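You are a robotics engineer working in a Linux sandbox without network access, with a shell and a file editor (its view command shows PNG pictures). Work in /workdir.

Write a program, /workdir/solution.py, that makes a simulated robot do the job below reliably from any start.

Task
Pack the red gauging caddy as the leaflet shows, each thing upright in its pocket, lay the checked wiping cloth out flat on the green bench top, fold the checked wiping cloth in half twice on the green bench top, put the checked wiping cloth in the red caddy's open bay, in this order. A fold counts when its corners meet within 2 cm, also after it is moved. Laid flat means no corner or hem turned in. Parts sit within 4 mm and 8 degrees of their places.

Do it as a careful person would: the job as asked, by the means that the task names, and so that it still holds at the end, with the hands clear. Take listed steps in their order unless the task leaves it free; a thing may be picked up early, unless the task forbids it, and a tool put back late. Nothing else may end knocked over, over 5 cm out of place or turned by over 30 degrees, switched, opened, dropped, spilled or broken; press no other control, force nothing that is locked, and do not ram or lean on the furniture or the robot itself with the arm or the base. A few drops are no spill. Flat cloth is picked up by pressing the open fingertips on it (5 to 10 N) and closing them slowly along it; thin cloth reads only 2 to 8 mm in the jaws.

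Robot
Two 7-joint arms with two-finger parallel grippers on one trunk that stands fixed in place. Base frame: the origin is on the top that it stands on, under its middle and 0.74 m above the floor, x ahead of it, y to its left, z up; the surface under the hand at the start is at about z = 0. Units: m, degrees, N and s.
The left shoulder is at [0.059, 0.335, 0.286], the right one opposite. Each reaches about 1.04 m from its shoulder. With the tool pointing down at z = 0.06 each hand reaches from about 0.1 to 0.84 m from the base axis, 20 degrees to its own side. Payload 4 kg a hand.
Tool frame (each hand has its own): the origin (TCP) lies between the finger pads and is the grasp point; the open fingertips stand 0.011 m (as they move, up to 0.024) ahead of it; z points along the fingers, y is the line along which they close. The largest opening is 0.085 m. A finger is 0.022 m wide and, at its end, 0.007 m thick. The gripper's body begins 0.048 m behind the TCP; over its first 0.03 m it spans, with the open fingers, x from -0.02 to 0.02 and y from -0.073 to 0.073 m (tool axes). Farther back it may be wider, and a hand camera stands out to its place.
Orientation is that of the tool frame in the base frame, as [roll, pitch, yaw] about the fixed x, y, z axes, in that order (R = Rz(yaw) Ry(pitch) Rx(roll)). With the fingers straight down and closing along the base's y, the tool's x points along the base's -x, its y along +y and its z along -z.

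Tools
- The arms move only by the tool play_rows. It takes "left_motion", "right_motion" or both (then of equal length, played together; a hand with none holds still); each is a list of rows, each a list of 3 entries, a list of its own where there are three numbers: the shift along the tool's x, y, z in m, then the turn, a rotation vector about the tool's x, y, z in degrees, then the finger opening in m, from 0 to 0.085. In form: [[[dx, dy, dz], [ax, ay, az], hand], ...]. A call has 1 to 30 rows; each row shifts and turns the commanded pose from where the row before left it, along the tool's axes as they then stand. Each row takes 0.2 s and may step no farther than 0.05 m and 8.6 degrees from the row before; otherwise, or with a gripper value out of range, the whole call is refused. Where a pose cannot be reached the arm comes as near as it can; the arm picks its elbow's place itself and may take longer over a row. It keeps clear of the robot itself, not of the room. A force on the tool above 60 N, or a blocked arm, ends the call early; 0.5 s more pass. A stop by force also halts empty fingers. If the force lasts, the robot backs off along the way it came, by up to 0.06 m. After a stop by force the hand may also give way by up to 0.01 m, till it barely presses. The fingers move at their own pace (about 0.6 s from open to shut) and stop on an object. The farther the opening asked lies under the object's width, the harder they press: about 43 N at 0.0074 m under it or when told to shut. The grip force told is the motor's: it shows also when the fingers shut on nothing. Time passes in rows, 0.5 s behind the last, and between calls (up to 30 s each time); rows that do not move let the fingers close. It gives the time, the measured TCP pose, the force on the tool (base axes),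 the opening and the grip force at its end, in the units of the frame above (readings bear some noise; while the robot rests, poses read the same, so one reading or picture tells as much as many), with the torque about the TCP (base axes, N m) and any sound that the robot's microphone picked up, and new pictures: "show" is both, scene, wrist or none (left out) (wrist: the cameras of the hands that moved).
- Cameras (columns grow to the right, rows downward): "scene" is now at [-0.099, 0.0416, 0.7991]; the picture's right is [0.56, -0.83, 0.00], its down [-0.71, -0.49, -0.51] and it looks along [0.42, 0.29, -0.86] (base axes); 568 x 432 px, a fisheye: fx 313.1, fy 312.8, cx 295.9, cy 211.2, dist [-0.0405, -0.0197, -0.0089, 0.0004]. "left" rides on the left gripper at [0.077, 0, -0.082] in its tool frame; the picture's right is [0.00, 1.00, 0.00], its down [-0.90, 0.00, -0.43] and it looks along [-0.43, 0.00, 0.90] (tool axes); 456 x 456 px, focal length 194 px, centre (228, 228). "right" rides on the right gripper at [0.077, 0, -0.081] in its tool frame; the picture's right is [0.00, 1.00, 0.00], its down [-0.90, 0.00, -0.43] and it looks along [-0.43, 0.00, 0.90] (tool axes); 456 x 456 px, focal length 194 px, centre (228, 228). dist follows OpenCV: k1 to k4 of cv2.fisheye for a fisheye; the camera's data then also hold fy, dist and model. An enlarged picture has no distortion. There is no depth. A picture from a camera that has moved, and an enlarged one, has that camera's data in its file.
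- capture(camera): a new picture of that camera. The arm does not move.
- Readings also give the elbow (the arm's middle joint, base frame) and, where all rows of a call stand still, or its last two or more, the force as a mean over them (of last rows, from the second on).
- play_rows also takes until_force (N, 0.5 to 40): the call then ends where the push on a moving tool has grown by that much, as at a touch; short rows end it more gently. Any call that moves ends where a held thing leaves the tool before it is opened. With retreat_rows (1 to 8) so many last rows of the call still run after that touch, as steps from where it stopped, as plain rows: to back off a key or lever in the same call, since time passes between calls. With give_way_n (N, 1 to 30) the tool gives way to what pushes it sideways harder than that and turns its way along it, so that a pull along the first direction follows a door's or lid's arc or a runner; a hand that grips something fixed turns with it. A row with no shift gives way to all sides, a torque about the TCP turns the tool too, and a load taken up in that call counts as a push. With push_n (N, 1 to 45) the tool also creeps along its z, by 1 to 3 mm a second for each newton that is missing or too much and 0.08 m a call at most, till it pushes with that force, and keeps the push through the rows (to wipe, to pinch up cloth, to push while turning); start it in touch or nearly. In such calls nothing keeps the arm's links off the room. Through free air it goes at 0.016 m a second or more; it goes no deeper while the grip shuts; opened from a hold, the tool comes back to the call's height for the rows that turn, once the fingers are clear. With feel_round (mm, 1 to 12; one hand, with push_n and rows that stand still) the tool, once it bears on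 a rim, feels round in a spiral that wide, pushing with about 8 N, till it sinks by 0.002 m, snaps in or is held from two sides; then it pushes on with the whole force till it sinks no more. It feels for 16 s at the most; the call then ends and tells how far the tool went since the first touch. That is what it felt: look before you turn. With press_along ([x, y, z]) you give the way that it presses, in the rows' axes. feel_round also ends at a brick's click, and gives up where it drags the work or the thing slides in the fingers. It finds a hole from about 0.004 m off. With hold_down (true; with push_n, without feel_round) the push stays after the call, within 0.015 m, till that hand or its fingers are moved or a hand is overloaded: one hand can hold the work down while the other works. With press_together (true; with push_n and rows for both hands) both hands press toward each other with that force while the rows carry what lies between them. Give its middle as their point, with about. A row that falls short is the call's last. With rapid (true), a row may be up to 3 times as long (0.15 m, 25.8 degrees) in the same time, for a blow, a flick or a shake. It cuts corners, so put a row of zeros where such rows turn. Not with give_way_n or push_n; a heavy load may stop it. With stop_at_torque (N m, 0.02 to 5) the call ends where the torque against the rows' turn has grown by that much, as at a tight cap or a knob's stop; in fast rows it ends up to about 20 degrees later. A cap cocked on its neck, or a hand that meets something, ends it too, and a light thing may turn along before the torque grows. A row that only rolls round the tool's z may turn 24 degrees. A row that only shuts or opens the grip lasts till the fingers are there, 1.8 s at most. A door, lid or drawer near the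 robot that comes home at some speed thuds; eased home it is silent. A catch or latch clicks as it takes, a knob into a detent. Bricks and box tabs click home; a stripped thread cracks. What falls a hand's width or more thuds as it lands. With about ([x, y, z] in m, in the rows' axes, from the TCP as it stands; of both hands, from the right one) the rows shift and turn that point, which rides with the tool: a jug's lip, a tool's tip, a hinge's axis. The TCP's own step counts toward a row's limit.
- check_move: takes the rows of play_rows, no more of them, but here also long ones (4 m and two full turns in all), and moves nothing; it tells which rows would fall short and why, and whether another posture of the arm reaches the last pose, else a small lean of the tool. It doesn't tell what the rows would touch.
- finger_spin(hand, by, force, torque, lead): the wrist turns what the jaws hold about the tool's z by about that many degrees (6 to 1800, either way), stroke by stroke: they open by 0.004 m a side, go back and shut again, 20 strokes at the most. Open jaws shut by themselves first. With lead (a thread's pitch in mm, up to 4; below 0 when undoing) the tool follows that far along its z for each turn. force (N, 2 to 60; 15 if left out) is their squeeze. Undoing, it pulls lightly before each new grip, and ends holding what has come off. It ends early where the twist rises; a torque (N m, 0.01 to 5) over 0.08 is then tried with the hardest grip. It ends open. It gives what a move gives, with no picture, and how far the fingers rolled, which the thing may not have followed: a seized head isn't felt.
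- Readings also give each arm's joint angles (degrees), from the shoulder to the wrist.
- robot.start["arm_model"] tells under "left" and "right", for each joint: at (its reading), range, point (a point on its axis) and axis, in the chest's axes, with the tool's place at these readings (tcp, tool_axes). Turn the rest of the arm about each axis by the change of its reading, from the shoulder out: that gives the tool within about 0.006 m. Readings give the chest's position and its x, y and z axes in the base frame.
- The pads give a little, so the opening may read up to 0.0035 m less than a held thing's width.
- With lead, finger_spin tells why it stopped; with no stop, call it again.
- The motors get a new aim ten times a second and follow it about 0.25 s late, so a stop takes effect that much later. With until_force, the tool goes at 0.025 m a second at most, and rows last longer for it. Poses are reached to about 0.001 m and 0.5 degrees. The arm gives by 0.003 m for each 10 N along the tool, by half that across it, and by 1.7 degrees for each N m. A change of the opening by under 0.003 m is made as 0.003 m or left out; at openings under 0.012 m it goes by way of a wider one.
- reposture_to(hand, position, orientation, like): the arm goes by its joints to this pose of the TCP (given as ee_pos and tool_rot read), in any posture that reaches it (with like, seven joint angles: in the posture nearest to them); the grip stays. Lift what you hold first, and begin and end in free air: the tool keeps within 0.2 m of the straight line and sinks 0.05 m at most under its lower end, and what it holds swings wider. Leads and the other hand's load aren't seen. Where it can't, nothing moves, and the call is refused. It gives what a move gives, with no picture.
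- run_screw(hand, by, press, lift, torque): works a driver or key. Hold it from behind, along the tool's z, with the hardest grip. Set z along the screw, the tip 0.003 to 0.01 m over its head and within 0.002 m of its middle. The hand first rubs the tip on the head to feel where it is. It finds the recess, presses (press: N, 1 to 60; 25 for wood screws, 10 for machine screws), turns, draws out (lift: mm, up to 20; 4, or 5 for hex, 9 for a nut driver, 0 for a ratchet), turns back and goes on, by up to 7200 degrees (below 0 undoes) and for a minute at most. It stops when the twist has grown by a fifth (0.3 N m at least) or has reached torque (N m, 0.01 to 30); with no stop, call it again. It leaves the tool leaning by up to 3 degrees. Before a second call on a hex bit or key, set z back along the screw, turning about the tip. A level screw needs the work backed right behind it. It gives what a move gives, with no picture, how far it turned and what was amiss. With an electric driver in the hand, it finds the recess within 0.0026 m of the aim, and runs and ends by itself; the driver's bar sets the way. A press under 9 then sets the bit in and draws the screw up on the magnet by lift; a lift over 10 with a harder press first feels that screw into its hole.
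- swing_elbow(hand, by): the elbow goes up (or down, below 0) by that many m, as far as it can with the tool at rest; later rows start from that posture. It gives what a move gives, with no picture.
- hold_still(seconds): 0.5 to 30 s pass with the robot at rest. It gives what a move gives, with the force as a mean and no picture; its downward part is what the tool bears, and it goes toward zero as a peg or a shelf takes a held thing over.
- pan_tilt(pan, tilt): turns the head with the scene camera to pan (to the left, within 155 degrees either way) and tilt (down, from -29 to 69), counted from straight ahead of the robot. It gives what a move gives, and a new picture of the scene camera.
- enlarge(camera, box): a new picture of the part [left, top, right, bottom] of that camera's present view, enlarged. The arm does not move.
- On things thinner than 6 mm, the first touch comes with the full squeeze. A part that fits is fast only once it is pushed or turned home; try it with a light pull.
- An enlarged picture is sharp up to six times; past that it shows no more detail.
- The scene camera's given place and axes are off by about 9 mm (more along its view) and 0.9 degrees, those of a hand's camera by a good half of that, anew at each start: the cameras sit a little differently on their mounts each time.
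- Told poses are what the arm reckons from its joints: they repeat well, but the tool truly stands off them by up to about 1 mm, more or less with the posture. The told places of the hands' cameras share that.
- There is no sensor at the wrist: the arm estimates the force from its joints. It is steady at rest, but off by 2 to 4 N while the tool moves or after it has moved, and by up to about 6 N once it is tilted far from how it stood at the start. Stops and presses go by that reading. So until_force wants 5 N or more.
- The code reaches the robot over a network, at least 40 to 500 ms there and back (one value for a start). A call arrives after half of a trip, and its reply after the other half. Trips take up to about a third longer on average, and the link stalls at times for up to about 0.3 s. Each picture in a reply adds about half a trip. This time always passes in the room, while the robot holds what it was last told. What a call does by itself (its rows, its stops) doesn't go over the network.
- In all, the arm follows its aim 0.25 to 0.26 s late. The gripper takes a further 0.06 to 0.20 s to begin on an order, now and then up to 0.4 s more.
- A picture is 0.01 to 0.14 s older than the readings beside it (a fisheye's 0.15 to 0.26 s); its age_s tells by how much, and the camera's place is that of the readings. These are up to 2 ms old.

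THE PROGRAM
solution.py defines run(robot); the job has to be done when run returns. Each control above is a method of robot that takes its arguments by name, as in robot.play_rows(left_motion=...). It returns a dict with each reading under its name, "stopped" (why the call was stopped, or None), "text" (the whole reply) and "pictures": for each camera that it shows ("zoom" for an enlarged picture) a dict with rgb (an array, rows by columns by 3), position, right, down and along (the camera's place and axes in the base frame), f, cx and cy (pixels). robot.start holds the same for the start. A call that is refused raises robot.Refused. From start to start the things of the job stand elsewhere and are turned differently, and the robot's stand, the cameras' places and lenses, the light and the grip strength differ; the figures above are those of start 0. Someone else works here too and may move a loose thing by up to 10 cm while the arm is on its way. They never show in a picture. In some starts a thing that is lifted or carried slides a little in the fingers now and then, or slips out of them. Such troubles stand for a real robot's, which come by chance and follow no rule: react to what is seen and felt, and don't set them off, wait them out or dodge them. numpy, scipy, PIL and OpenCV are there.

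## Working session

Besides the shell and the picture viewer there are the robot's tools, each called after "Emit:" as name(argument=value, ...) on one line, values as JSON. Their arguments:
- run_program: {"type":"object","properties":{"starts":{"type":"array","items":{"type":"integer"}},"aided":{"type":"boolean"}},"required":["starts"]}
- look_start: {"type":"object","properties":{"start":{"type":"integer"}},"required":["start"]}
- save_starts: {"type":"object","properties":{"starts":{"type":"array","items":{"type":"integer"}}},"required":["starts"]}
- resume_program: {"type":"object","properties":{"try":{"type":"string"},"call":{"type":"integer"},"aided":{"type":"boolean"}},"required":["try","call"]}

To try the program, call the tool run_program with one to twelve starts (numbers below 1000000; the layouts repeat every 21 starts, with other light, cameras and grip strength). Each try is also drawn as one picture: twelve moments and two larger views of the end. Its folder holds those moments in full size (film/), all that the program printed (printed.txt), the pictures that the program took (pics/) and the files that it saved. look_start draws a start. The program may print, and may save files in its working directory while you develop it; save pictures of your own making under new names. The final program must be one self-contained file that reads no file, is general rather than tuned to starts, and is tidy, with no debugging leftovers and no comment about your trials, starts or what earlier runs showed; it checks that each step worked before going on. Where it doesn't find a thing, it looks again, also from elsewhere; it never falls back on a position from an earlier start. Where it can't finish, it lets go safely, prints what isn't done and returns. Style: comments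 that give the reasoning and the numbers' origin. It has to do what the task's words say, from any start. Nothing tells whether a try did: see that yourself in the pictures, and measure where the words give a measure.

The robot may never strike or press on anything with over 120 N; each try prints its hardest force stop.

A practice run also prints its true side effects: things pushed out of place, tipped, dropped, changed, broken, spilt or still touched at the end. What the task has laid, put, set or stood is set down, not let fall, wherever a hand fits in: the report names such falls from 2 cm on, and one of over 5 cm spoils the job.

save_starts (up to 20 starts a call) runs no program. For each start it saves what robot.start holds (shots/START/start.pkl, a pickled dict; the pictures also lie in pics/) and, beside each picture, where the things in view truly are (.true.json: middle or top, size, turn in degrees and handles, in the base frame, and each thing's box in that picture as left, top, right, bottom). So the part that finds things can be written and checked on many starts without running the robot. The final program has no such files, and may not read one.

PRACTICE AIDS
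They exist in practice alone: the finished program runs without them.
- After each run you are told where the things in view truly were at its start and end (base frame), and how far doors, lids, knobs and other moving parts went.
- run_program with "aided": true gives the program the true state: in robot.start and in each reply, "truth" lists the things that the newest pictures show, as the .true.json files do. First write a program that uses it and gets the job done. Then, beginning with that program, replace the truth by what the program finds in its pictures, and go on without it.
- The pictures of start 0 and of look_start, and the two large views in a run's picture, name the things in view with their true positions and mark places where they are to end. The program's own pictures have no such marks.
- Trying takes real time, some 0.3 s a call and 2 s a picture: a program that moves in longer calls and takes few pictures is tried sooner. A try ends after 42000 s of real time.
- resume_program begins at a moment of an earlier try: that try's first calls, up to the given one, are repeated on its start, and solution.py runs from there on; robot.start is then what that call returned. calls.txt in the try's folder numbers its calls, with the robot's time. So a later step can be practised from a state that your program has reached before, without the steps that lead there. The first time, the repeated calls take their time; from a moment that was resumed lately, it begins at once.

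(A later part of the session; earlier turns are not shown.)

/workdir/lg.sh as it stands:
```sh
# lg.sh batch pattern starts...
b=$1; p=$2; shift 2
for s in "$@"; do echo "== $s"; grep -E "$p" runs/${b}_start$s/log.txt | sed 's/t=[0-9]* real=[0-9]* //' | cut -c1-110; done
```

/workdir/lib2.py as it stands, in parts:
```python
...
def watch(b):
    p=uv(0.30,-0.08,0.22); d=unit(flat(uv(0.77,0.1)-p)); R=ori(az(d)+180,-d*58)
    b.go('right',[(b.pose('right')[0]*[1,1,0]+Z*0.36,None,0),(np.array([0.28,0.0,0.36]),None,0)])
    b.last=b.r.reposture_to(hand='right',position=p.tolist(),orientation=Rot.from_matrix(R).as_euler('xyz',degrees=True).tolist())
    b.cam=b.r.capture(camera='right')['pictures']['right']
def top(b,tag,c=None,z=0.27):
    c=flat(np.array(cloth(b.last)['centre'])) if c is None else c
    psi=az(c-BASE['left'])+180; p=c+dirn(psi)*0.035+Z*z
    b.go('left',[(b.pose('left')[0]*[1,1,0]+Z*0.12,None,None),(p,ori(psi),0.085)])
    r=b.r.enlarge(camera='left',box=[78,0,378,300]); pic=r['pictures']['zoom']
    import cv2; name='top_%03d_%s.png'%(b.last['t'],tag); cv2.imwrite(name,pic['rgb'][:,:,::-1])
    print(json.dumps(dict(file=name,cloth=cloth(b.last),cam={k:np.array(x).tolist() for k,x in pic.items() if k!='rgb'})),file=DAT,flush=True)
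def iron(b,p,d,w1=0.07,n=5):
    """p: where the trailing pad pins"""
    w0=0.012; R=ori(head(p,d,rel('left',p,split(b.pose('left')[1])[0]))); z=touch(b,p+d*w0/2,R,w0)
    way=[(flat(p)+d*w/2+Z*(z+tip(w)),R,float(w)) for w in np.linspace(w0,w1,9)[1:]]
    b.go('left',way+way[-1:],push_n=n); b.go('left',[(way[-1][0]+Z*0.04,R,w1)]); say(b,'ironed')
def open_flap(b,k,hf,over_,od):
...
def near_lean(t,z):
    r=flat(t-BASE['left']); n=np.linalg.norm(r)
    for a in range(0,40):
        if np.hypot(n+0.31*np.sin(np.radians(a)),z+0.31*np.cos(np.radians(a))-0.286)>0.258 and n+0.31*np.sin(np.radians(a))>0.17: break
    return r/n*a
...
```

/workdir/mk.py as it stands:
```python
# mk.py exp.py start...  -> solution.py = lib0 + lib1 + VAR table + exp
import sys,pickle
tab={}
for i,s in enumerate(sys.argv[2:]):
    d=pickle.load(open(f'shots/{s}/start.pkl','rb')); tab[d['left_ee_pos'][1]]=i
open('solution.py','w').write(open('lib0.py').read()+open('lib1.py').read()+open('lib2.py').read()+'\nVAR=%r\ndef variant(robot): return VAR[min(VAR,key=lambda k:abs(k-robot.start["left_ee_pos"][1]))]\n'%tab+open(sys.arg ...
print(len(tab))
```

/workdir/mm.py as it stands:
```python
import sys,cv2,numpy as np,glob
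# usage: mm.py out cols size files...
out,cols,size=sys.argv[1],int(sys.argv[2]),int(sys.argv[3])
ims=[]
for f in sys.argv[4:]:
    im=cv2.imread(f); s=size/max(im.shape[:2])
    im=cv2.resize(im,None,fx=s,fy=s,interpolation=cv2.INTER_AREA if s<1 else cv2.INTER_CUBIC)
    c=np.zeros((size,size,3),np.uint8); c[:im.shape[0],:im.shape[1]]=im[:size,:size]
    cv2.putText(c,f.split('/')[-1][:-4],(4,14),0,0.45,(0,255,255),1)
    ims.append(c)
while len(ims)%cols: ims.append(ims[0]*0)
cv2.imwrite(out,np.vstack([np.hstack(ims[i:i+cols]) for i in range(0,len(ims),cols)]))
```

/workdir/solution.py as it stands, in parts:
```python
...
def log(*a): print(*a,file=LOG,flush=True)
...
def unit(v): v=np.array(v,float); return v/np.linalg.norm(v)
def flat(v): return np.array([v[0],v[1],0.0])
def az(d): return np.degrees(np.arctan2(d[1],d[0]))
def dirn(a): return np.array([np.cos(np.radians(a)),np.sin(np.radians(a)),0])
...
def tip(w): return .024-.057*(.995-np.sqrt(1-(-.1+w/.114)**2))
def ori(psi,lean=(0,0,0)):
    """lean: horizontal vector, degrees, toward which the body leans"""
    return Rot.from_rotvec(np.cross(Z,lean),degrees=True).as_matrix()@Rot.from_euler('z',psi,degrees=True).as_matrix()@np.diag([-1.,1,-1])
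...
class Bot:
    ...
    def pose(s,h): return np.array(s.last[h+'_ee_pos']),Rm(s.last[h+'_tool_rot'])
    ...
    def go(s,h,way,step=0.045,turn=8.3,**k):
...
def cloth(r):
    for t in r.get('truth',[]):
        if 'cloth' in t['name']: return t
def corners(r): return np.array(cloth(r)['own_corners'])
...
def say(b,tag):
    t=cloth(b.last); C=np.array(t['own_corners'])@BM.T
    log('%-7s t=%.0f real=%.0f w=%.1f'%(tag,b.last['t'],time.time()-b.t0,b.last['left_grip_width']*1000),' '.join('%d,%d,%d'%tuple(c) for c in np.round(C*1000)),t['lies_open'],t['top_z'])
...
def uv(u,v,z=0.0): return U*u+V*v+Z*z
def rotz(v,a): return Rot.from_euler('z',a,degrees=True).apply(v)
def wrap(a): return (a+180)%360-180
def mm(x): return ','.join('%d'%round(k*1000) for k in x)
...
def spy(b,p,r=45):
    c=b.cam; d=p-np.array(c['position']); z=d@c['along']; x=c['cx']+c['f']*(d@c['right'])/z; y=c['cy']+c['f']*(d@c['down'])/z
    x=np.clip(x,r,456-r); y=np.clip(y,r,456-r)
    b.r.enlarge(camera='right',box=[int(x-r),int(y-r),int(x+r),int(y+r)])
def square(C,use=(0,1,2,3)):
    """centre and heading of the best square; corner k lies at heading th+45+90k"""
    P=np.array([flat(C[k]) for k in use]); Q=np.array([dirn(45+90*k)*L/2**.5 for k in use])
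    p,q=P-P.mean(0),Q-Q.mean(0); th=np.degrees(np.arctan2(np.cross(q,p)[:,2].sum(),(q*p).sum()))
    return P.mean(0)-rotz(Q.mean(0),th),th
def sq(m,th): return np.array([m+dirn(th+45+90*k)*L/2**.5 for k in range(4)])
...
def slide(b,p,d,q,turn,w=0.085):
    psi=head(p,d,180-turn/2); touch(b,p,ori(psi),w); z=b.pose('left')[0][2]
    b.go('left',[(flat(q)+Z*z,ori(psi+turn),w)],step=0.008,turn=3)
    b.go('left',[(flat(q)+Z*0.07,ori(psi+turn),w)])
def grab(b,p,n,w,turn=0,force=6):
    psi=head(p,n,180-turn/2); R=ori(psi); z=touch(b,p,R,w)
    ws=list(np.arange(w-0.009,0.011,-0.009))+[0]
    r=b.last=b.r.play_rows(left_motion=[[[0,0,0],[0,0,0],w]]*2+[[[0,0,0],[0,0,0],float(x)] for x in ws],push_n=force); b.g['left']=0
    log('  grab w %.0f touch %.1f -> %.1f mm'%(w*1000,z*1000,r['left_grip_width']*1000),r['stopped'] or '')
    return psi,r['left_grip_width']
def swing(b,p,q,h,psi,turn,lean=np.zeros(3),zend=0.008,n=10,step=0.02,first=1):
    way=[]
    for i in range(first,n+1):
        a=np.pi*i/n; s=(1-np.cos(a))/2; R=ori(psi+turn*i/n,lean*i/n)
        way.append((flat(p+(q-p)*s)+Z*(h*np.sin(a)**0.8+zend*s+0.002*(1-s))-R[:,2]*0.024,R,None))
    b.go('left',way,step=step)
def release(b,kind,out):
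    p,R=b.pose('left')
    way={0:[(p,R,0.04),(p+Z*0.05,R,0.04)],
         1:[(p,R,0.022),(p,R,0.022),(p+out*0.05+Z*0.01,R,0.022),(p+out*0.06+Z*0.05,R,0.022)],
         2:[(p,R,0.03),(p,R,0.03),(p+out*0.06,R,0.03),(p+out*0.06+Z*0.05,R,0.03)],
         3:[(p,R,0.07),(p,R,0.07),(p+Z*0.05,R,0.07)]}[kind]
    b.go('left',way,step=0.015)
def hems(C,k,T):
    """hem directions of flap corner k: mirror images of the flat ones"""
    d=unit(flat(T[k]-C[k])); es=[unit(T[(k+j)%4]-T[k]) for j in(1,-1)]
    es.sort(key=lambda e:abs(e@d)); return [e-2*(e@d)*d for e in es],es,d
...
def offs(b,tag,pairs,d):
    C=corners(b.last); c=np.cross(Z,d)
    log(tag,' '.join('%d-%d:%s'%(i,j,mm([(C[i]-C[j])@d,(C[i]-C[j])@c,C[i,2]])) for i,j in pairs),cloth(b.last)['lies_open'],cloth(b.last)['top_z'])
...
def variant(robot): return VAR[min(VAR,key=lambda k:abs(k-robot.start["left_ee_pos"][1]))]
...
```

```bash
cd /workdir
cat > lib3.py <<'E'
def go2(b,wl,wr,step=0.02,**k):
    P={h:b.pose(h) for h in('left','right')}; out={'left':[],'right':[]}
    for a,c in zip(wl,wr):
        W={'left':a,'right':c}
        n=max(1,*[int(np.ceil(max(np.linalg.norm(W[h][0]-P[h][0])/step,Rot.from_matrix(P[h][1].T@W[h][1]).magnitude()/np.radians(8)))) for h in W])
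        for h in W:
            (p,R),(q,Q,g)=P[h],W[h]; rv=Rot.from_matrix(R.T@Q).as_rotvec()/n; b.g[h]=g
            for i in range(n): out[h].append([(R.T@(q-p)/n).tolist(),np.degrees(rv).tolist(),float(g)]); R=R@Rot.from_rotvec(rv).as_matrix()
            P[h]=(q,Q)
    for i in range(0,len(out['left']),30):
        b.last=b.r.play_rows(left_motion=out['left'][i:i+30],right_motion=out['right'][i:i+30],**k)
        if b.last['stopped']: log('STOP2',b.last['stopped']); break
    for h in P:
        e=b.pose(h)[0]-P[h][0]
        if np.linalg.norm(e)>0.006: log(h,'SHORT2',mm(e@BM.T),b.last[h+'_joint angles'])
def at_tip(t,R,w=0.0):
    """TCP that puts the lowest edge of the fingertips at height t[2]"""
    return t-R[:,2]*tip(w)+Z*0.011*abs(R[2,0])
def nip(b,h,p,R,w,force=6,z0=0.04):
    p=flat(p); b.go(h,[(at_tip(p+Z*z0,R,w),R,w),(at_tip(p+Z*0.009,R,w),R,w)]); f0=b.last[h+'_ft_force'][2]
    b.go(h,[(at_tip(p-Z*0.006,R,w),R,w)],until_force=5.0); q=b.pose(h)[0]; z=q[2]-at_tip(p,R,w)[2]; f1=b.last[h+'_ft_force'][2]
    ws=list(np.arange(w-0.009,0.011,-0.009))+[0]
    r=b.last=b.r.play_rows(**{h+'_motion':[[[0,0,0],[0,0,0],w]]*2+[[[0,0,0],[0,0,0],float(x)] for x in ws]},push_n=force,press_along=(R.T@-Z).tolist()); b.g[h]=0
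    log('  nip',h,'w %.0f touch %.1f F %.1f %.1f %.1f moved %s -> %.1f'%(w*1000,z*1000,f0,f1,r[h+'_ft_force'][2],mm((b.pose(h)[0]-q)@BM.T),r[h+'_grip_width']*1000),r['stopped'] or '')
    return r[h+'_grip_width']
def flapA(b,hf,over_,slack):
    k=2
    for a,c2,w in[(12,14,32),(12,12,30),(14,16,36),(10,16,32)]:
        C=corners(b.last); T=sq(*square(C,(1,3))); (e,n),(e1,n1),d=hems(C,k,T)
        p=flat(C[k])+e*a/1000+n*c2/1000; turn=wrap(az(e1)-az(e))
        psi,g=grab(b,p,n,w/1000,turn); C1=corners(b.last)
        b.go('left',[(p+Z*0.06+d*0.012+e*0.005,ori(psi),0)],step=0.02); C2=corners(b.last)
        mv=np.linalg.norm(C2[3]-C1[3]); ok=C2[k,2]>0.015 and mv<0.008 and g<0.0045
        log('TRY',k,(a,c2,w),'g %.1f z %.0f mv %.0f'%(g*1000,C2[k,2]*1000,mv*1000),ok)
        if ok:
            q=T[k]+e1*(a/1000+slack)+n1*(c2+w/2)/1000-n1*over_
            swing(b,p,q,hf*np.linalg.norm(T[k]-p)/2,psi,turn,zend=0.008,first=2); release(b,0,-n1); iron(b,q+n1*0.04,-n1)
            C=corners(b.last); log('FLAP',k,'err',mm((C[k]-T[k])@BM.T),'open',cloth(b.last)['lies_open']); top(b,'flap2'); break
        b.go('left',[(p+Z*0.03,None,0),(p+Z*0.03,None,0.04),(p+Z*0.06,None,0.04)],step=0.02)
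    for s in(0.05,0.15,0.25):
        if cloth(b.last)['lies_open']>0.85: return
        C=corners(b.last); e=unit(flat(C[2]-C[1])); o=np.cross(e,Z); iron(b,flat(C[1])+e*s-o*0.028,o,0.08); log('PLOUGH',s,cloth(b.last)['lies_open']); top(b,'plough')
def place(b,M,TH):
    for i in range(4):
        C=corners(b.last); m,th=square(C); log('FLAT m',mm(m@BM.T),'th %.0f'%(th-45),'short',mm([L/2**.5-np.linalg.norm(flat(C[k])-m) for k in range(4)]),'z',mm(C[:,2]),cloth(b.last)['lies_open'],cloth(b.last)['top_z'])
        if i==3 or np.linalg.norm(M-m)<0.012 and abs(th-TH)<5: return
        d=unit(M-m); o=d*min(0.06,np.linalg.norm(M-m))
        slide(b,m+o,np.cross(Z,d),M+rotz(o,TH-th),np.clip(TH-th,-25,25))
def mountain1(b,w,lean,kind):
    C=corners(b.last); m,th=square(C); e=dirn(th); d=np.cross(Z,e)
    pl,pr=m+e*(L/2-0.014),m-e*(L/2-0.016); RL,RR=ori(th+180),ori(th+180,-e*lean)
    nip(b,'left',pl,RL,w)
    b.go('right',[(at_tip(pr-d*0.05+Z*0.18,RR),RR,w),(at_tip(pr+Z*0.12,RR),RR,w)]); nip(b,'right',pr,RR,w); say(b,'nipped')
    log('elbows',b.last['left_elbow'],b.last['right_elbow'])
    def both(path,g=0.0,**k): go2(b,[(at_tip(pl-e*0.001+d*s+Z*z,RL),RL,g) for s,z in path],[(at_tip(pr+e*0.001+d*s+Z*z,RR),RR,g) for s,z in path],**k)
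    both([(-0.01,0.04),(-0.06,0.11),(-0.11,0.155),(-0.135,0.155)]); say(b,'hang'); b.r.capture(camera='scene'); b.r.capture(camera='left')
    both([[(-0.13,0.14),(-0.09,0.12),(-0.04,0.08),(0.01,0.035),(0.03,0.008)],[(-0.125,0.135),(-0.06,0.105),(0.0,0.05),(0.04,0.008)]][kind],step=0.012); offs(b,'M1 down',[(2,1),(3,0)],-d)
    s=[0.03,0.04][kind]; both([(s,0.008),(s,0.008),(s,0.06)],0.03); offs(b,'M1',[(2,1),(3,0)],-d)
    b.go('right',[(at_tip(pr-d*0.02+Z*0.18,RR),RR,0)]); b.go('right',[(uv(0.30,-0.08,0.22),b.Rspy,0)]); b.cam=b.r.capture(camera='right')['pictures']['right']
    top(b,'m1'); spy(b,m,60)
def mountain2(b,w,a,kind):
    C=corners(b.last); e=unit(flat(C[0]+C[3]-C[1]-C[2])); d=np.cross(Z,e)
    p=flat(C.mean(0))+d*a; R=ori(az(e)-90); nip(b,'left',p,R,w); spy(b,p,50)
    R1=ori(-45); v=0.146-0.08+a
    b.go('left',[(p+Z*0.10,R,0),(p+Z*0.18,R,0),(uv(0.81,v,0.18),R1,0)],step=0.015); offs(b,'M2 hang',[(3,0),(2,0),(1,0)],U); spy(b,uv(0.81,v,0.1),55)
    path=[[(0.805,0.14),(0.765,0.12),(0.715,0.08),(0.665,0.035),(0.64,0.01)],[(0.80,0.135),(0.735,0.105),(0.675,0.05),(0.63,0.01)]][kind]
    way=[(uv(u,v,z+0.024),R1,0) for u,z in path]; b.go('left',way,step=0.012); offs(b,'M2 down',[(3,0),(2,0),(1,0)],U)
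    release(b,0,U); offs(b,'M2',[(3,0),(2,0),(1,0)],U); spy(b,uv(0.7,0.146),45); top(b,'m2')
    return uv(path[-1][0],0.146)
def stow2(b,p,w):
    R=ori(-45); nip(b,'left',p,R,w,z0=0.05)
    def at(u,z,v=0.146):
        t=uv(u,v); R=ori(-45,near_lean(t,z+0.024)); return (t+Z*z-R[:,2]*0.024,R,0)
    b.go('left',[at(p@U-0.01,0.055),at(0.58,0.075),at(0.54,0.075)],step=0.012); spy(b,uv(0.6,0.146,0.05),70)
    way=[at(0.48,0.07),at(0.43,0.05),at(0.392,0.016)]; b.go('left',way,step=0.012)
    t,R,_=way[-1]; b.go('left',[(t,R,0.03),(t,R,0.03),(t-R[:,2]*0.08,R,0.03)],step=0.015); say(b,'in bay'); offs(b,'BAY',[(3,0),(2,0),(1,0)],U)
    top(b,'bay',uv(0.50,0.146),0.22)
E
cat > e6.py <<'E'
def run(robot):
    b=Bot(robot); v=variant(robot); say(b,'start'); watch(b); b.Rspy=b.pose('right')[1]
    C=corners(b.last); m,th=square(C,(1,3))
    slide(b,m,flat(C[3]-C[1]),uv(0.81,0.09),np.clip(45+10-th,-30,0))
    flapA(b,[0.55,0.8][v%2],[0.025,0.04][v//2%2],[0.0,0.012][v//4%2]); open_flap(b,0,0.8,0.01,0.5)
    place(b,uv(0.765,0.095),48); top(b,'flat')
    mountain1(b,[0.038,0.046][v//2%2],35,v%2)
    p=mountain2(b,[0.045,0.055][v//4%2],[0.08,0.06][v//2%2],v%2)
    stow2(b,p+U*0.005,0.045)
E
sed -i "s/+open('lib2.py').read()/+open('lib2.py').read()+open('lib3.py').read()/" mk.py; python3 mk.py e6.py 0 1 2 7 8 9 10 11 && python3 -c "
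import ast;ast.parse(open('solution.py').read())"
```

```text
8
```

Emit:
run_program(starts=[0,1,2,7,8,9,10,11], aided=true)

```text
start 0: the program ran to its end; ended at 152 s after 77 calls; force stops 0; side effects: none; picture: runs/012_start0/film.png
truly, at the start (base frame, m): dip bottle middle [0.298, 0.128, 0.048], turned -137.0 degrees; dip bottle middle [0.243, 0.079, 0.048], turned -117.0 degrees; dip tape middle [0.052, 0.214, 0.032], turned -108.0 degrees; water paste tub middle [0.218, -0.088, 0.026], turned 87.0 degrees; fuel paste tub middle [0.141, 0.153, 0.029], turned -145.0 degrees; dip weight middle [0.173, 0.233, 0.044], turned -79.0 degrees; safety torch middle [0.194, 0.035, 0.048], turned 150.0 degrees; cased thermometer middle [0.117, -0.018, 0.072], turned -135.0 degrees; checked wiping cloth middle [0.543, 0.629, 0.004], its own corners [[0.499, 0.669, 0.002], [0.331, 0.567, 0.014], [0.634, 0.62, 0.002], [0.751, 0.679, 0.001]], 69% lying open; green bench top top [0.403, 0.304, 0.0], turned -135.0 degrees; red caddy's open bay top [0.218, 0.425, 0.004], turned -135.0 degrees; leaflet middle [0.519, 0.106, 0.133], turned -142.0 degrees; gauging caddy middle [0.269, 0.375, 0.019], turned -135.0 degrees
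truly, at the end (base frame, m): dip bottle middle [0.298, 0.128, 0.048], turned -137.0 degrees; dip bottle middle [0.243, 0.079, 0.048], turned -117.0 degrees; dip tape middle [0.052, 0.214, 0.032], turned -108.0 degrees; water paste tub middle [0.218, -0.088, 0.026], turned 87.0 degrees; fuel paste tub middle [0.141, 0.153, 0.029], turned -145.0 degrees; dip weight middle [0.173, 0.233, 0.044], turned -79.0 degrees; safety torch middle [0.194, 0.035, 0.048], turned 150.0 degrees; cased thermometer middle [0.117, -0.018, 0.072], turned -135.0 degrees; checked wiping cloth middle [0.218, 0.419, 0.009], its own corners [[0.326, 0.448, 0.005], [0.323, 0.445, 0.005], [0.329, 0.398, 0.013], [0.314, 0.421, 0.012]], 28% lying open; green bench top top [0.403, 0.304, 0.0], turned -135.0 degrees; red caddy's open bay top [0.218, 0.425, 0.004], turned -135.0 degrees; gauging caddy middle [0.269, 0.375, 0.019], turned -135.0 degrees; leaflet middle [0.519, 0.106, 0.133], turned -142.0 degrees

start 1: the program ran to its end; ended at 171 s after 77 calls; force stops 0; side effects: none; picture: runs/012_start1/film.png
truly, at the start (base frame, m): dip bottle middle [0.311, 0.118, 0.048], turned -59.0 degrees; dip bottle middle [0.179, -0.044, 0.048], turned -111.0 degrees; dip tape middle [0.153, 0.183, 0.032], turned 154.0 degrees; water paste tub middle [0.243, 0.081, 0.026], turned 42.0 degrees; fuel paste tub middle [0.04, 0.237, 0.029], turned -153.0 degrees; dip weight middle [0.225, 0.148, 0.044], turned -175.0 degrees; safety torch middle [0.179, 0.099, 0.048], turned 155.0 degrees; cased thermometer middle [0.117, -0.018, 0.072], turned -135.0 degrees; checked wiping cloth middle [0.512, 0.63, 0.004], its own corners [[0.464, 0.663, 0.002], [0.312, 0.537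, 0.014], [0.604, 0.635, 0.002], [0.711, 0.711, 0.001]], 69% lying open; green bench top top [0.403, 0.304, 0.0], turned -135.0 degrees; red caddy's open bay top [0.218, 0.425, 0.004], turned -135.0 degrees; leaflet middle [0.533, 0.13, 0.133], turned -134.0 degrees; gauging caddy middle [0.269, 0.375, 0.019], turned -135.0 degrees
truly, at the end (base frame, m): dip bottle middle [0.311, 0.118, 0.048], turned -59.0 degrees; dip bottle middle [0.179, -0.044, 0.048], turned -111.0 degrees; dip tape middle [0.153, 0.183, 0.032], turned 154.0 degrees; water paste tub middle [0.243, 0.081, 0.026], turned 42.0 degrees; fuel paste tub middle [0.04, 0.237, 0.029], turned -153.0 degrees; dip weight middle [0.225, 0.148, 0.044], turned -175.0 degrees; safety torch middle [0.179, 0.099, 0.048], turned 155.0 degrees; cased thermometer middle [0.117, -0.018, 0.072], turned -135.0 degrees; checked wiping cloth middle [0.209, 0.414, 0.009], its own corners [[0.316, 0.431, 0.005], [0.306, 0.443, 0.005], [0.325, 0.4, 0.005], [0.31, 0.419, 0.012]], 27% lying open; green bench top top [0.403, 0.304, 0.0], turned -135.0 degrees; red caddy's open bay top [0.218, 0.425, 0.004], turned -135.0 degrees; gauging caddy middle [0.269, 0.375, 0.019], turned -135.0 degrees; leaflet middle [0.533, 0.13, 0.133], turned -134.0 degrees

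start 2: the program ran to its end; ended at 223 s after 114 calls; force stops 0; side effects: none; picture: runs/012_start2/film.png
truly, at the start (base frame, m): dip bottle middle [0.305, 0.135, 0.048], turned -130.0 degrees; dip bottle middle [0.101, 0.233, 0.048], turned -79.0 degrees; dip tape middle [0.121, 0.073, 0.032], turned 85.0 degrees; water paste tub middle [0.2, 0.139, 0.026], turned 61.0 degrees; fuel paste tub middle [0.194, 0.004, 0.029], turned -86.0 degrees; dip weight middle [0.23, 0.082, 0.044], turned 33.0 degrees; safety torch middle [0.261, -0.026, 0.048], turned 18.0 degrees; cased thermometer middle [0.117, -0.018, 0.072], turned -135.0 degrees; checked wiping cloth middle [0.519, 0.596, 0.004], its own corners [[0.47, 0.629, 0.002], [0.317, 0.506, 0.014], [0.61, 0.599, 0.002], [0.719, 0.673, 0.001]], 69% lying open; green bench top top [0.403, 0.304, 0.0], turned -135.0 degrees; red caddy's open bay top [0.218, 0.425, 0.004], turned -135.0 degrees; leaflet middle [0.489, 0.114, 0.133], turned -136.0 degrees; gauging caddy middle [0.269, 0.375, 0.019], turned -135.0 degrees
truly, at the end (base frame, m): dip bottle middle [0.305, 0.135, 0.048], turned -130.0 degrees; dip bottle middle [0.101, 0.233, 0.048], turned -79.0 degrees; dip tape middle [0.121, 0.073, 0.032], turned 85.0 degrees; water paste tub middle [0.2, 0.139, 0.026], turned 61.0 degrees; fuel paste tub middle [0.194, 0.004, 0.029], turned -86.0 degrees; dip weight middle [0.23, 0.082, 0.044], turned 33.0 degrees; safety torch middle [0.261, -0.026, 0.048], turned 18.0 degrees; cased thermometer middle [0.117, -0.018, 0.072], turned -135.0 degrees; checked wiping cloth middle [0.219, 0.43, 0.009], its own corners [[0.317, 0.444, 0.01], [0.295, 0.467, 0.02], [0.336, 0.445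, 0.022], [0.314, 0.451, 0.012]], 30% lying open; green bench top top [0.403, 0.304, 0.0], turned -135.0 degrees; red caddy's open bay top [0.218, 0.425, 0.004], turned -135.0 degrees; gauging caddy middle [0.269, 0.375, 0.019], turned -135.0 degrees; leaflet middle [0.489, 0.114, 0.133], turned -136.0 degrees

start 7: the program ran to its end; ended at 177 s after 81 calls; force stops 0; side effects: none; picture: runs/012_start7/film.png
truly, at the start (base frame, m): dip bottle middle [0.259, -0.035, 0.048], turned -109.0 degrees; dip bottle middle [0.255, 0.146, 0.048], turned -64.0 degrees; dip tape middle [0.148, 0.112, 0.032], turned 62.0 degrees; water paste tub middle [0.146, 0.254, 0.026], turned 67.0 degrees; fuel paste tub middle [0.168, -0.101, 0.029], turned 146.0 degrees; dip weight middle [0.194, 0.207, 0.044], turned -14.0 degrees; safety torch middle [0.089, 0.192, 0.048], turned 79.0 degrees; cased thermometer middle [0.117, -0.018, 0.072], turned -135.0 degrees; checked wiping cloth middle [0.55, 0.611, 0.004], its own corners [[0.509, 0.653, 0.002], [0.335, 0.559, 0.014], [0.64, 0.598, 0.002], [0.76, 0.651, 0.001]], 70% lying open; green bench top top [0.403, 0.304, 0.0], turned -135.0 degrees; red caddy's open bay top [0.218, 0.425, 0.004], turned -135.0 degrees; leaflet middle [0.484, 0.115, 0.133], turned -130.0 degrees; gauging caddy middle [0.269, 0.375, 0.019], turned -135.0 degrees
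truly, at the end (base frame, m): dip bottle middle [0.259, -0.035, 0.048], turned -109.0 degrees; dip bottle middle [0.255, 0.146, 0.048], turned -64.0 degrees; dip tape middle [0.148, 0.112, 0.032], turned 62.0 degrees; water paste tub middle [0.146, 0.254, 0.026], turned 67.0 degrees; fuel paste tub middle [0.168, -0.101, 0.029], turned 146.0 degrees; dip weight middle [0.194, 0.207, 0.044], turned -14.0 degrees; safety torch middle [0.089, 0.192, 0.048], turned 79.0 degrees; cased thermometer middle [0.117, -0.018, 0.072], turned -135.0 degrees; checked wiping cloth middle [0.241, 0.427, 0.022], its own corners [[0.172, 0.485, 0.015], [0.113, 0.44, 0.005], [0.373, 0.52, 0.01], [0.226, 0.46, 0.006]], 27% lying open; green bench top top [0.403, 0.304, 0.0], turned -135.0 degrees; red caddy's open bay top [0.218, 0.425, 0.004], turned -135.0 degrees; gauging caddy middle [0.269, 0.375, 0.019], turned -135.0 degrees; leaflet middle [0.484, 0.115, 0.133], turned -130.0 degrees

start 8: the program ran to its end; ended at 171 s after 77 calls; force stops 0; side effects: none; picture: runs/012_start8/film.png
truly, at the start (base frame, m): dip bottle middle [0.221, -0.088, 0.048], turned 107.0 degrees; dip bottle middle [0.236, 0.177, 0.048], turned -45.0 degrees; dip tape middle [0.093, 0.098, 0.032], turned -76.0 degrees; water paste tub middle [0.053, 0.197, 0.026], turned 164.0 degrees; fuel paste tub middle [0.167, 0.083, 0.029], turned 156.0 degrees; dip weight middle [0.187, 0.143, 0.044], turned -135.0 degrees; safety torch middle [0.299, 0.118, 0.048], turned 141.0 degrees; cased thermometer middle [0.117, -0.018, 0.072], turned -135.0 degrees; checked wiping cloth middle [0.547, 0.611, 0.004], its own corners [[0.497, 0.641, 0.002], [0.351, 0.508, 0.014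], [0.639, 0.62, 0.002], [0.742, 0.7, 0.001]], 70% lying open; green bench top top [0.403, 0.304, 0.0], turned -135.0 degrees; red caddy's open bay top [0.218, 0.425, 0.004], turned -135.0 degrees; leaflet middle [0.462, 0.079, 0.133], turned -138.0 degrees; gauging caddy middle [0.269, 0.375, 0.019], turned -135.0 degrees
truly, at the end (base frame, m): dip bottle middle [0.221, -0.088, 0.048], turned 107.0 degrees; dip bottle middle [0.236, 0.177, 0.048], turned -45.0 degrees; dip tape middle [0.093, 0.098, 0.032], turned -76.0 degrees; water paste tub middle [0.053, 0.197, 0.026], turned 164.0 degrees; fuel paste tub middle [0.167, 0.083, 0.029], turned 156.0 degrees; dip weight middle [0.187, 0.143, 0.044], turned -135.0 degrees; safety torch middle [0.299, 0.118, 0.048], turned 141.0 degrees; cased thermometer middle [0.117, -0.018, 0.072], turned -135.0 degrees; checked wiping cloth middle [0.222, 0.437, 0.02], its own corners [[0.289, 0.537, 0.008], [0.283, 0.538, 0.007], [0.303, 0.423, 0.005], [0.289, 0.435, 0.011]], 27% lying open; green bench top top [0.403, 0.304, 0.0], turned -135.0 degrees; red caddy's open bay top [0.218, 0.425, 0.004], turned -135.0 degrees; leaflet middle [0.462, 0.079, 0.133], turned -138.0 degrees; gauging caddy middle [0.269, 0.375, 0.019], turned -135.0 degrees

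start 9: the program ran to its end; ended at 161 s after 81 calls; force stops 0; side effects: none; picture: runs/012_start9/film.png
truly, at the start (base frame, m): dip bottle middle [0.007, 0.202, 0.048], turned -155.0 degrees; dip bottle middle [0.208, -0.056, 0.048], turned -107.0 degrees; dip tape middle [0.125, 0.231, 0.032], turned -72.0 degrees; water paste tub middle [0.319, 0.081, 0.026], turned 177.0 degrees; fuel paste tub middle [0.17, 0.057, 0.029], turned 134.0 degrees; dip weight middle [0.199, 0.149, 0.044], turned -12.0 degrees; safety torch middle [0.236, 0.208, 0.048], turned -141.0 degrees; cased thermometer middle [0.117, -0.018, 0.072], turned -135.0 degrees; checked wiping cloth middle [0.549, 0.588, 0.004], its own corners [[0.504, 0.626, 0.002], [0.34, 0.516, 0.014], [0.641, 0.584, 0.002], [0.755, 0.648, 0.001]], 69% lying open; green bench top top [0.403, 0.304, 0.0], turned -135.0 degrees; leaflet middle [0.598, 0.18, 0.133], turned -131.0 degrees; gauging caddy middle [0.269, 0.375, 0.019], turned -135.0 degrees
truly, at the end (base frame, m): dip bottle middle [0.007, 0.202, 0.048], turned -155.0 degrees; dip bottle middle [0.208, -0.056, 0.048], turned -107.0 degrees; dip tape middle [0.125, 0.231, 0.032], turned -72.0 degrees; water paste tub middle [0.319, 0.081, 0.026], turned 177.0 degrees; fuel paste tub middle [0.17, 0.057, 0.029], turned 134.0 degrees; dip weight middle [0.199, 0.149, 0.044], turned -12.0 degrees; safety torch middle [0.236, 0.208, 0.048], turned -141.0 degrees; cased thermometer middle [0.117, -0.018, 0.072], turned -135.0 degrees; checked wiping cloth middle [0.27, 0.429, 0.021], its own corners [[0.18, 0.487, 0.005], [0.386, 0.491, 0.01], [0.406, 0.387, 0.015], [0.176, 0.466, 0.007]], 30% lying open; green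 bench top top [0.403, 0.304, 0.0], turned -135.0 degrees; red caddy's open bay top [0.218, 0.425, 0.004], turned -135.0 degrees; gauging caddy middle [0.269, 0.375, 0.019], turned -135.0 degrees; leaflet middle [0.598, 0.18, 0.133], turned -131.0 degrees

start 10: the program ran to its end; ended at 146 s after 77 calls; force stops 0; side effects: none; picture: runs/012_start10/film.png
truly, at the start (base frame, m): dip bottle middle [0.269, 0.095, 0.048], turned -19.0 degrees; dip bottle middle [0.373, 0.004, 0.048], turned 37.0 degrees; dip tape middle [0.277, -0.058, 0.032], turned -68.0 degrees; water paste tub middle [0.203, -0.002, 0.026], turned -106.0 degrees; fuel paste tub middle [-0.005, 0.275, 0.029], turned -99.0 degrees; dip weight middle [0.139, 0.119, 0.044], turned -71.0 degrees; safety torch middle [0.228, 0.157, 0.048], turned -1.0 degrees; cased thermometer middle [0.117, -0.018, 0.072], turned -135.0 degrees; checked wiping cloth middle [0.543, 0.649, 0.004], its own corners [[0.5, 0.689, 0.002], [0.33, 0.588, 0.014], [0.634, 0.639, 0.002], [0.752, 0.697, 0.001]], 69% lying open; green bench top top [0.403, 0.304, 0.0], turned -135.0 degrees; red caddy's open bay top [0.218, 0.425, 0.004], turned -135.0 degrees; leaflet middle [0.549, 0.217, 0.133], turned -139.0 degrees; gauging caddy middle [0.269, 0.375, 0.019], turned -135.0 degrees
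truly, at the end (base frame, m): dip bottle middle [0.269, 0.095, 0.048], turned -19.0 degrees; dip tape middle [0.277, -0.058, 0.032], turned -68.0 degrees; water paste tub middle [0.203, -0.002, 0.026], turned -106.0 degrees; fuel paste tub middle [-0.005, 0.275, 0.029], turned -99.0 degrees; dip weight middle [0.139, 0.119, 0.044], turned -71.0 degrees; safety torch middle [0.228, 0.157, 0.048], turned -1.0 degrees; cased thermometer middle [0.117, -0.018, 0.072], turned -135.0 degrees; checked wiping cloth middle [0.252, 0.416, 0.023], its own corners [[0.21, 0.492, 0.005], [0.268, 0.551, 0.029], [0.364, 0.51, 0.033], [0.194, 0.443, 0.024]], 35% lying open; green bench top top [0.403, 0.304, 0.0], turned -135.0 degrees; red caddy's open bay top [0.218, 0.425, 0.004], turned -135.0 degrees; gauging caddy middle [0.269, 0.375, 0.019], turned -135.0 degrees; leaflet middle [0.549, 0.217, 0.133], turned -139.0 degrees

start 11: the program ran to its end; ended at 175 s after 81 calls; force stops 0; side effects: none; picture: runs/012_start11/film.png
truly, at the start (base frame, m): dip bottle middle [0.293, 0.136, 0.048], turned 113.0 degrees; dip bottle middle [0.033, 0.1, 0.048], turned -54.0 degrees; dip tape middle [0.269, 0.01, 0.032], turned 86.0 degrees; water paste tub middle [0.119, 0.221, 0.026], turned -74.0 degrees; fuel paste tub middle [0.194, 0.11, 0.029], turned 120.0 degrees; dip weight middle [0.218, 0.171, 0.044], turned 165.0 degrees; safety torch middle [0.227, -0.073, 0.048], turned 21.0 degrees; cased thermometer middle [0.117, -0.018, 0.072], turned -135.0 degrees; checked wiping cloth middle [0.553, 0.616, 0.004], its own corners [[0.51, 0.656, 0.002], [0.341, 0.554, 0.014], [0.644, 0.607, 0.002], [0.761, 0.666, 0.001]], 69% lying open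; green bench top top [0.403, 0.304, 0.0], turned -135.0 degrees; red caddy's open bay top [0.218, 0.425, 0.004], turned -135.0 degrees; leaflet middle [0.563, 0.16, 0.133], turned -132.0 degrees; gauging caddy middle [0.269, 0.375, 0.019], turned -135.0 degrees
truly, at the end (base frame, m): dip bottle middle [0.293, 0.136, 0.048], turned 113.0 degrees; dip bottle middle [0.033, 0.1, 0.048], turned -54.0 degrees; dip tape middle [0.269, 0.01, 0.032], turned 86.0 degrees; water paste tub middle [0.119, 0.221, 0.026], turned -74.0 degrees; fuel paste tub middle [0.194, 0.11, 0.029], turned 120.0 degrees; dip weight middle [0.218, 0.171, 0.044], turned 165.0 degrees; safety torch middle [0.227, -0.073, 0.048], turned 21.0 degrees; cased thermometer middle [0.117, -0.018, 0.072], turned -135.0 degrees; checked wiping cloth middle [0.26, 0.447, 0.021], its own corners [[0.393, 0.482, 0.002], [0.293, 0.565, 0.001], [0.337, 0.443, 0.011], [0.324, 0.429, 0.007]], 31% lying open; green bench top top [0.403, 0.304, 0.0], turned -135.0 degrees; red caddy's open bay top [0.218, 0.425, 0.004], turned -135.0 degrees; gauging caddy middle [0.269, 0.375, 0.019], turned -135.0 degrees; leaflet middle [0.563, 0.16, 0.133], turned -132.0 degrees
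```

```bash
cd /workdir; bash lg.sh 012 '^(TRY|FLAP|PLOUGH|FLAT|M1|M2|BAY|STOP|left|right|  nip)' 0 1 2 7 8 9 10 11 | grep -v "M[12] down\|M2 hang" | sed 's/(12, 14, 32) //; s/moved //'
```

```text
== 0
TRY 2 g 2.3 z 31 mv 1 True
FLAP 2 err -39,-2,10 open 0.89
TRY 0 z 42 mv 0 turn -73 True
FLAP 0 err 22,8,14 open 0.97
FLAT m 808,82,0 th 4 short 0,3,-6,3 z 14,1,9,1 0.97 0.015
FLAT m 770,94,0 th 4 short 0,1,-6,1 z 14,1,9,1 0.98 0.015
  nip left w 38 touch 1.4 F -0.9 1.6 6.9 2,-1,1 -> 2.3 
  nip right w 38 touch 2.0 F -0.8 1.4 6.2 1,1,1 -> 2.0 
M1 2-1:10,-8,10 3-0:3,-9,6 0.53 0.018
  nip left w 45 touch 1.8 F 0.6 1.8 7.0 1,-1,5 -> 4.0 
M2 3-0:-17,-6,5 2-0:-72,-27,1 1-0:-8,4,1 0.28 0.032
  nip left w 45 touch 3.1 F 0.4 2.5 6.0 0,0,3 -> 10.1 
BAY 3-0:-28,-11,12 2-0:-33,-37,13 1-0:-4,0,5 0.28 0.036
== 1
TRY 2 g 2.3 z 31 mv 3 True
FLAP 2 err -53,-15,15 open 0.9
TRY 0 z 43 mv 0 turn -72 True
FLAP 0 err 20,14,14 open 0.99
FLAT m 793,65,0 th 12 short 0,0,-2,2 z 14,1,14,1 0.99 0.014
FLAT m 772,88,0 th 6 short -1,0,-1,2 z 14,1,14,1 0.98 0.014
  nip left w 38 touch 2.0 F -0.7 -0.1 5.9 2,0,1 -> 2.3 
  nip right w 38 touch 0.5 F -0.3 1.8 5.9 2,0,2 -> 2.9 
M1 2-1:9,-6,12 3-0:4,-10,6 0.53 0.017
  nip left w 45 touch 2.0 F 1.1 2.3 6.1 2,0,2 -> 4.1 
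M2 3-0:-15,-5,7 2-0:-38,-28,1 1-0:-3,17,1 0.29 0.031
  nip left w 45 touch 3.2 F 1.9 3.5 7.2 0,-1,2 -> 12.5 
BAY 3-0:-13,-4,12 2-0:-16,-28,5 1-0:1,16,5 0.27 0.036
== 2
TRY 2 g 6.7 z 28 mv 2 False
TRY 2 (12, 12, 30) g 3.5 z 32 mv 1 True
FLAP 2 err -57,-12,16 open 0.82
PLOUGH 0.05 0.82
STOP stopped in row 1 (left hand): the held thing left the tool; the commanded pose is now the measured one
PLOUGH 0.15 0.87
STOP stopped in row 3 (left hand): the held thing left the tool; the commanded pose is now the measured one
left SHORT at [0.435  0.6159 0.0567] err [-0.001  -0.0042 -0.0133] q [-37.6, 40.0, -0.2, 100.4, 0.3, 39.5, 8.1
TRY 0 z 3 mv 0 turn -61 False
STOP stopped in row 3 (left hand): the held thing left the tool; the commanded pose is now the measured one
TRY 0 (12, 12, 30) z 2 mv 0 turn -67 False
TRY 0 (14, 16, 36) z 43 mv 0 turn -58 True
FLAP 0 err 16,24,11 open 0.99
FLAT m 745,76,0 th 12 short -3,0,-4,1 z 11,1,13,1 0.99 0.014
FLAT m 753,81,0 th 11 short -4,-1,-4,-1 z 11,1,13,1 1.0 0.014
FLAT m 757,86,0 th 10 short -4,-1,-3,-1 z 11,1,13,1 1.0 0.015
FLAT m 757,85,0 th 10 short -5,-1,-4,-1 z 11,1,13,1 1.0 0.014
  nip left w 46 touch 2.7 F -0.3 1.2 5.4 2,0,2 -> 2.9 
  nip right w 46 touch 1.0 F -0.5 0.3 5.2 2,1,2 -> 3.2 
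right SHORT2 -1,0,-6 [68.9, 60.5, 27.8, 44.2, -28.1, 45.0, 6.8]
M1 2-1:53,-16,3 3-0:3,2,3 0.54 0.019
  nip left w 45 touch 2.5 F 0.2 1.0 6.7 1,0,2 -> 3.5 
M2 3-0:6,-1,7 2-0:-45,-10,1 1-0:-17,37,1 0.25 0.028
  nip left w 45 touch 3.6 F -1.3 2.1 7.7 0,0,3 -> 11.3 
BAY 3-0:3,7,12 2-0:14,-13,22 1-0:1,32,20 0.3 0.033
== 7
TRY 2 g 2.3 z 30 mv 3 True
FLAP 2 err -49,-7,10 open 0.89
TRY 0 z 42 mv 0 turn -73 True
FLAP 0 err 25,9,13 open 0.9
FLAT m 817,78,0 th 1 short 19,17,-4,8 z 13,1,9,1 0.9 0.028
FLAT m 792,85,0 th 3 short -1,-1,-5,1 z 10,1,9,1 0.99 0.01
FLAT m 770,90,0 th -1 short -2,3,-6,4 z 9,1,9,1 0.97 0.012
  nip left w 46 touch 2.2 F 0.3 1.7 6.0 1,0,2 -> 2.8 
right SHORT at [0.3818 0.4895 0.1653] err [ 0.0122 -0.0118  0.0193] q [76.4, 77.8, 55.1, 4.2, -36.8, 69.2, -31
right SHORT at [0.3817 0.4898 0.1657] err [ 0.0111 -0.0124  0.1327] q [76.4, 77.7, 55.0, 4.3, -36.8, 69.1, -31
  nip right w 46 touch 141.6 F 2.9 2.9 3.2 -1,0,-3 -> 0.0 
left SHORT2 -1,-24,24 [-42.3, 59.4, -12.2, 57.5, 11.6, 64.1, -12.7]
right SHORT2 -2,-31,30 [77.0, 86.3, 44.9, 2.0, -24.9, 62.9, -36.5]
left SHORT2 0,-16,-35 [-45.4, 60.6, -18.2, 57.9, 17.6, 63.9, -15.3]
right SHORT2 -3,-27,-26 [77.0, 86.9, 44.9, 1.1, -25.0, 62.7, -36.5]
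M1 2-1:249,-171,13 3-0:12,-8,7 0.54 0.056
right SHORT at [0.3792 0.4866 0.1931] err [-0.0042 -0.0002 -0.0129] q [75.8, 76.2, 52.3, 2.1, -33.9, 71.8, -31
  nip left w 45 touch 3.5 F 0.7 2.8 6.1 1,0,2 -> 3.2 
M2 3-0:-19,-60,24 2-0:-11,-180,22 1-0:-93,53,1 0.26 0.051
  nip left w 45 touch 5.2 F 1.3 2.3 7.1 0,0,3 -> 3.7 
BAY 3-0:21,-56,6 2-0:167,-117,10 1-0:-74,10,5 0.27 0.061
== 8
TRY 2 g 2.9 z 32 mv 1 True
FLAP 2 err -42,3,10 open 0.89
TRY 0 z 43 mv 0 turn -73 True
FLAP 0 err 49,8,15 open 1.0
FLAT m 821,90,0 th 3 short -3,1,-4,0 z 15,1,10,1 1.0 0.015
FLAT m 766,95,0 th 3 short -1,0,-5,0 z 15,1,10,1 0.99 0.015
  nip left w 38 touch 1.9 F 0.5 0.1 5.8 1,0,1 -> 2.9 
  nip right w 38 touch 1.3 F 0.3 0.7 5.8 1,0,1 -> 2.9 
right SHORT2 0,0,-7 [76.7, 63.5, 43.2, 43.0, -37.7, 48.7, -0.8]
M1 2-1:9,-8,10 3-0:3,-9,5 0.52 0.017
  nip left w 55 touch 2.1 F 1.2 2.1 5.9 1,0,4 -> 10.8 
M2 3-0:-90,-60,17 2-0:-97,-95,1 1-0:-188,-37,1 0.3 0.045
  nip left w 45 touch 1.9 F 2.6 3.5 5.8 0,0,2 -> 4.1 
BAY 3-0:-72,-72,11 2-0:-71,-91,5 1-0:-4,5,7 0.27 0.049
== 9
TRY 2 g 2.5 z 32 mv 2 True
FLAP 2 err -58,11,11 open 0.89
TRY 0 z 41 mv 0 turn -73 True
FLAP 0 err 41,3,15 open 0.98
FLAT m 805,77,0 th -4 short -3,3,-4,2 z 15,1,11,1 0.98 0.015
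FLAT m 776,90,0 th 1 short -2,1,-3,0 z 16,1,11,1 1.0 0.016
FLAT m 769,91,0 th 1 short 0,1,-3,2 z 16,1,11,1 1.0 0.016
  nip left w 38 touch 2.0 F -0.8 0.7 5.8 0,0,1 -> 2.8 
right SHORT at [0.374  0.495  0.1489] err [ 0.0005 -0.0026  0.115 ] q [78.9, 76.8, 51.1, 11.8, -34.9, 63.7, -2
  nip right w 38 touch 123.2 F -2.8 -1.4 -2.0 1,0,-12 -> 0.0 
left SHORT2 0,-9,7 [-41.9, 59.7, -5.9, 59.1, 5.4, 61.6, -9.9]
right SHORT2 -1,-16,14 [76.8, 87.6, 22.8, 2.2, -3.5, 60.2, -34.9]
left SHORT2 1,-4,-48 [-41.9, 59.9, -5.6, 59.4, 5.7, 61.1, -9.8]
right SHORT2 -2,-13,-41 [77.0, 88.0, 22.9, 1.7, -3.4, 60.3, -35.2]
M1 2-1:249,-167,10 3-0:8,-27,5 0.54 0.044
  nip left w 55 touch 2.5 F -0.1 3.3 5.0 0,0,4 -> 2.5 
M2 3-0:-13,12,16 2-0:-8,-191,7 1-0:63,1,1 0.3 0.039
  nip left w 45 touch 2.7 F 0.8 3.4 6.2 0,0,4 -> 3.6 
BAY 3-0:-18,-12,7 2-0:89,-231,15 1-0:148,-143,10 0.3 0.057
== 10
TRY 2 g 2.4 z 32 mv 1 True
FLAP 2 err -71,7,13 open 0.89
TRY 0 z 41 mv 0 turn -74 True
FLAP 0 err 13,15,9 open 0.98
FLAT m 792,79,0 th 0 short -5,2,-6,3 z 9,1,13,1 0.98 0.013
FLAT m 769,92,0 th 3 short -6,0,-5,1 z 9,1,13,1 1.0 0.013
  nip left w 46 touch 2.1 F -1.0 0.0 5.3 2,-1,2 -> 2.4 
right SHORT at [0.3815 0.4882 0.1576] err [ 0.0064 -0.007   0.0116] q [79.6, 74.0, 47.9, 18.2, -33.7, 60.5, -2
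right SHORT at [0.3817 0.4881 0.1581] err [ 0.0056 -0.0081  0.1251] q [79.6, 73.9, 47.8, 18.4, -33.7, 60.4, -2
  nip right w 46 touch 133.9 F -0.7 -0.6 -0.3 0,0,-2 -> 46.3 
left SHORT2 -1,1,-6 [-24.9, 60.4, 2.6, 31.7, -1.9, 88.3, -21.5]
M1 2-1:256,-148,10 3-0:12,-49,11 0.53 0.048
right SHORT at [0.3544 0.5142 0.0893] err [-0.0355  0.0325 -0.1167] q [77.3, 84.4, 61.4, 1.6, -43.5, 64.0, -31
  nip left w 55 touch 3.7 F 1.6 2.0 7.1 1,0,4 -> 4.1 
M2 3-0:-24,-41,19 2-0:40,-138,23 1-0:6,30,1 0.29 0.049
  nip left w 45 touch 2.6 F -0.2 1.1 5.6 1,0,2 -> 4.1 
BAY 3-0:-46,-23,24 2-0:122,-96,33 1-0:83,1,29 0.35 0.054
== 11
TRY 2 g 3.9 z 36 mv 3 True
FLAP 2 err -58,8,5 open 0.89
TRY 0 z 44 mv 0 turn -73 True
FLAP 0 err 49,6,15 open 0.99
FLAT m 818,88,0 th -4 short -2,2,-4,-1 z 15,1,5,1 0.99 0.015
FLAT m 783,91,0 th -1 short -1,1,-5,-1 z 15,1,5,1 1.0 0.015
FLAT m 768,95,0 th 2 short -1,1,-4,-1 z 15,1,5,1 0.98 0.015
  nip left w 46 touch 1.6 F 1.0 1.8 6.0 1,1,2 -> 2.8 
  nip right w 46 touch 1.1 F -0.9 -0.1 6.2 3,-1,2 -> 2.8 
right SHORT2 -1,1,-7 [50.0, 70.0, -60.9, 40.2, -101.5, -61.6, 136.4]
left SHORT2 1,-8,8 [-43.1, 59.3, -7.9, 60.2, 7.8, 60.9, -11.3]
right SHORT2 0,-15,16 [75.8, 88.9, -59.3, 3.3, -100.1, -60.0, 142.1]
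left SHORT2 0,-4,-48 [-43.5, 59.5, -7.9, 60.5, 7.8, 60.3, -11.0]
right SHORT2 -1,-12,-40 [76.8, 89.6, -59.5, 1.4, -100.3, -60.0, 143.0]
M1 2-1:20,-9,3 3-0:3,-11,5 0.53 0.019
  nip left w 55 touch 1.7 F 0.4 1.6 6.9 0,0,4 -> 11.5 
M2 3-0:-122,-12,2 2-0:-125,-23,3 1-0:-247,7,1 0.28 0.04
  nip left w 45 touch 6.2 F 0.7 3.2 6.0 0,0,0 -> 2.8 
BAY 3-0:-86,11,7 2-0:-67,12,11 1-0:-12,129,1 0.31 0.059
```

```bash
cd /workdir
cat > spyl.py <<'E'
import json,sys,glob
for f in sorted(glob.glob(sys.argv[1]+'/pics/*zoom.png')):
    j=json.load(open(f[:-4]+'.json')); p=j.get('position') or j['camera']['position']
    if p[1]<0.25: print(f)
E
python3 mm.py /tmp/a.png 4 380 $(ls runs/012_start0/pics/*scene.png | tail -1) $(ls runs/012_start0/pics/*left.png | tail -1) runs/012_start0/top*m1.png $(python3 spyl.py runs/012_start0 | tail -5) runs/012_start0/top*m2.png runs/012_start1/top*m2.png runs/012_start0/top*bay.png  $(ls runs/012_start7/pics/*scene.png | tail -1); grep -h "M2\|elbows" runs/012_start{0,1,2}/log.txt
```

```text
elbows [0.339, 0.572, 0.4869] [0.1281, 0.0819, 0.337]
M2 hang 3-0:45,13,17 2-0:21,-33,26 1-0:6,-6,3 0.09 0.173
M2 down 3-0:-16,-5,5 2-0:-71,-28,1 1-0:-8,5,1 0.26 0.051
M2 3-0:-17,-6,5 2-0:-72,-27,1 1-0:-8,4,1 0.28 0.032
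elbows [0.349, 0.56, 0.4881] [0.1341, 0.079, 0.352]
M2 hang 3-0:47,4,15 2-0:13,-36,27 1-0:-2,5,3 0.1 0.172
M2 down 3-0:-15,-5,7 2-0:-38,-28,1 1-0:-3,17,1 0.27 0.04
M2 3-0:-15,-5,7 2-0:-38,-28,1 1-0:-3,17,1 0.29 0.031
elbows [0.3468, 0.548, 0.5019] [0.1361, 0.071, 0.387]
M2 hang 3-0:21,7,19 2-0:-16,-13,1 1-0:-13,36,1 0.12 0.166
M2 down 3-0:5,-1,8 2-0:-44,-10,1 1-0:-16,37,1 0.23 0.04
M2 3-0:6,-1,7 2-0:-45,-10,1 1-0:-17,37,1 0.25 0.028
```

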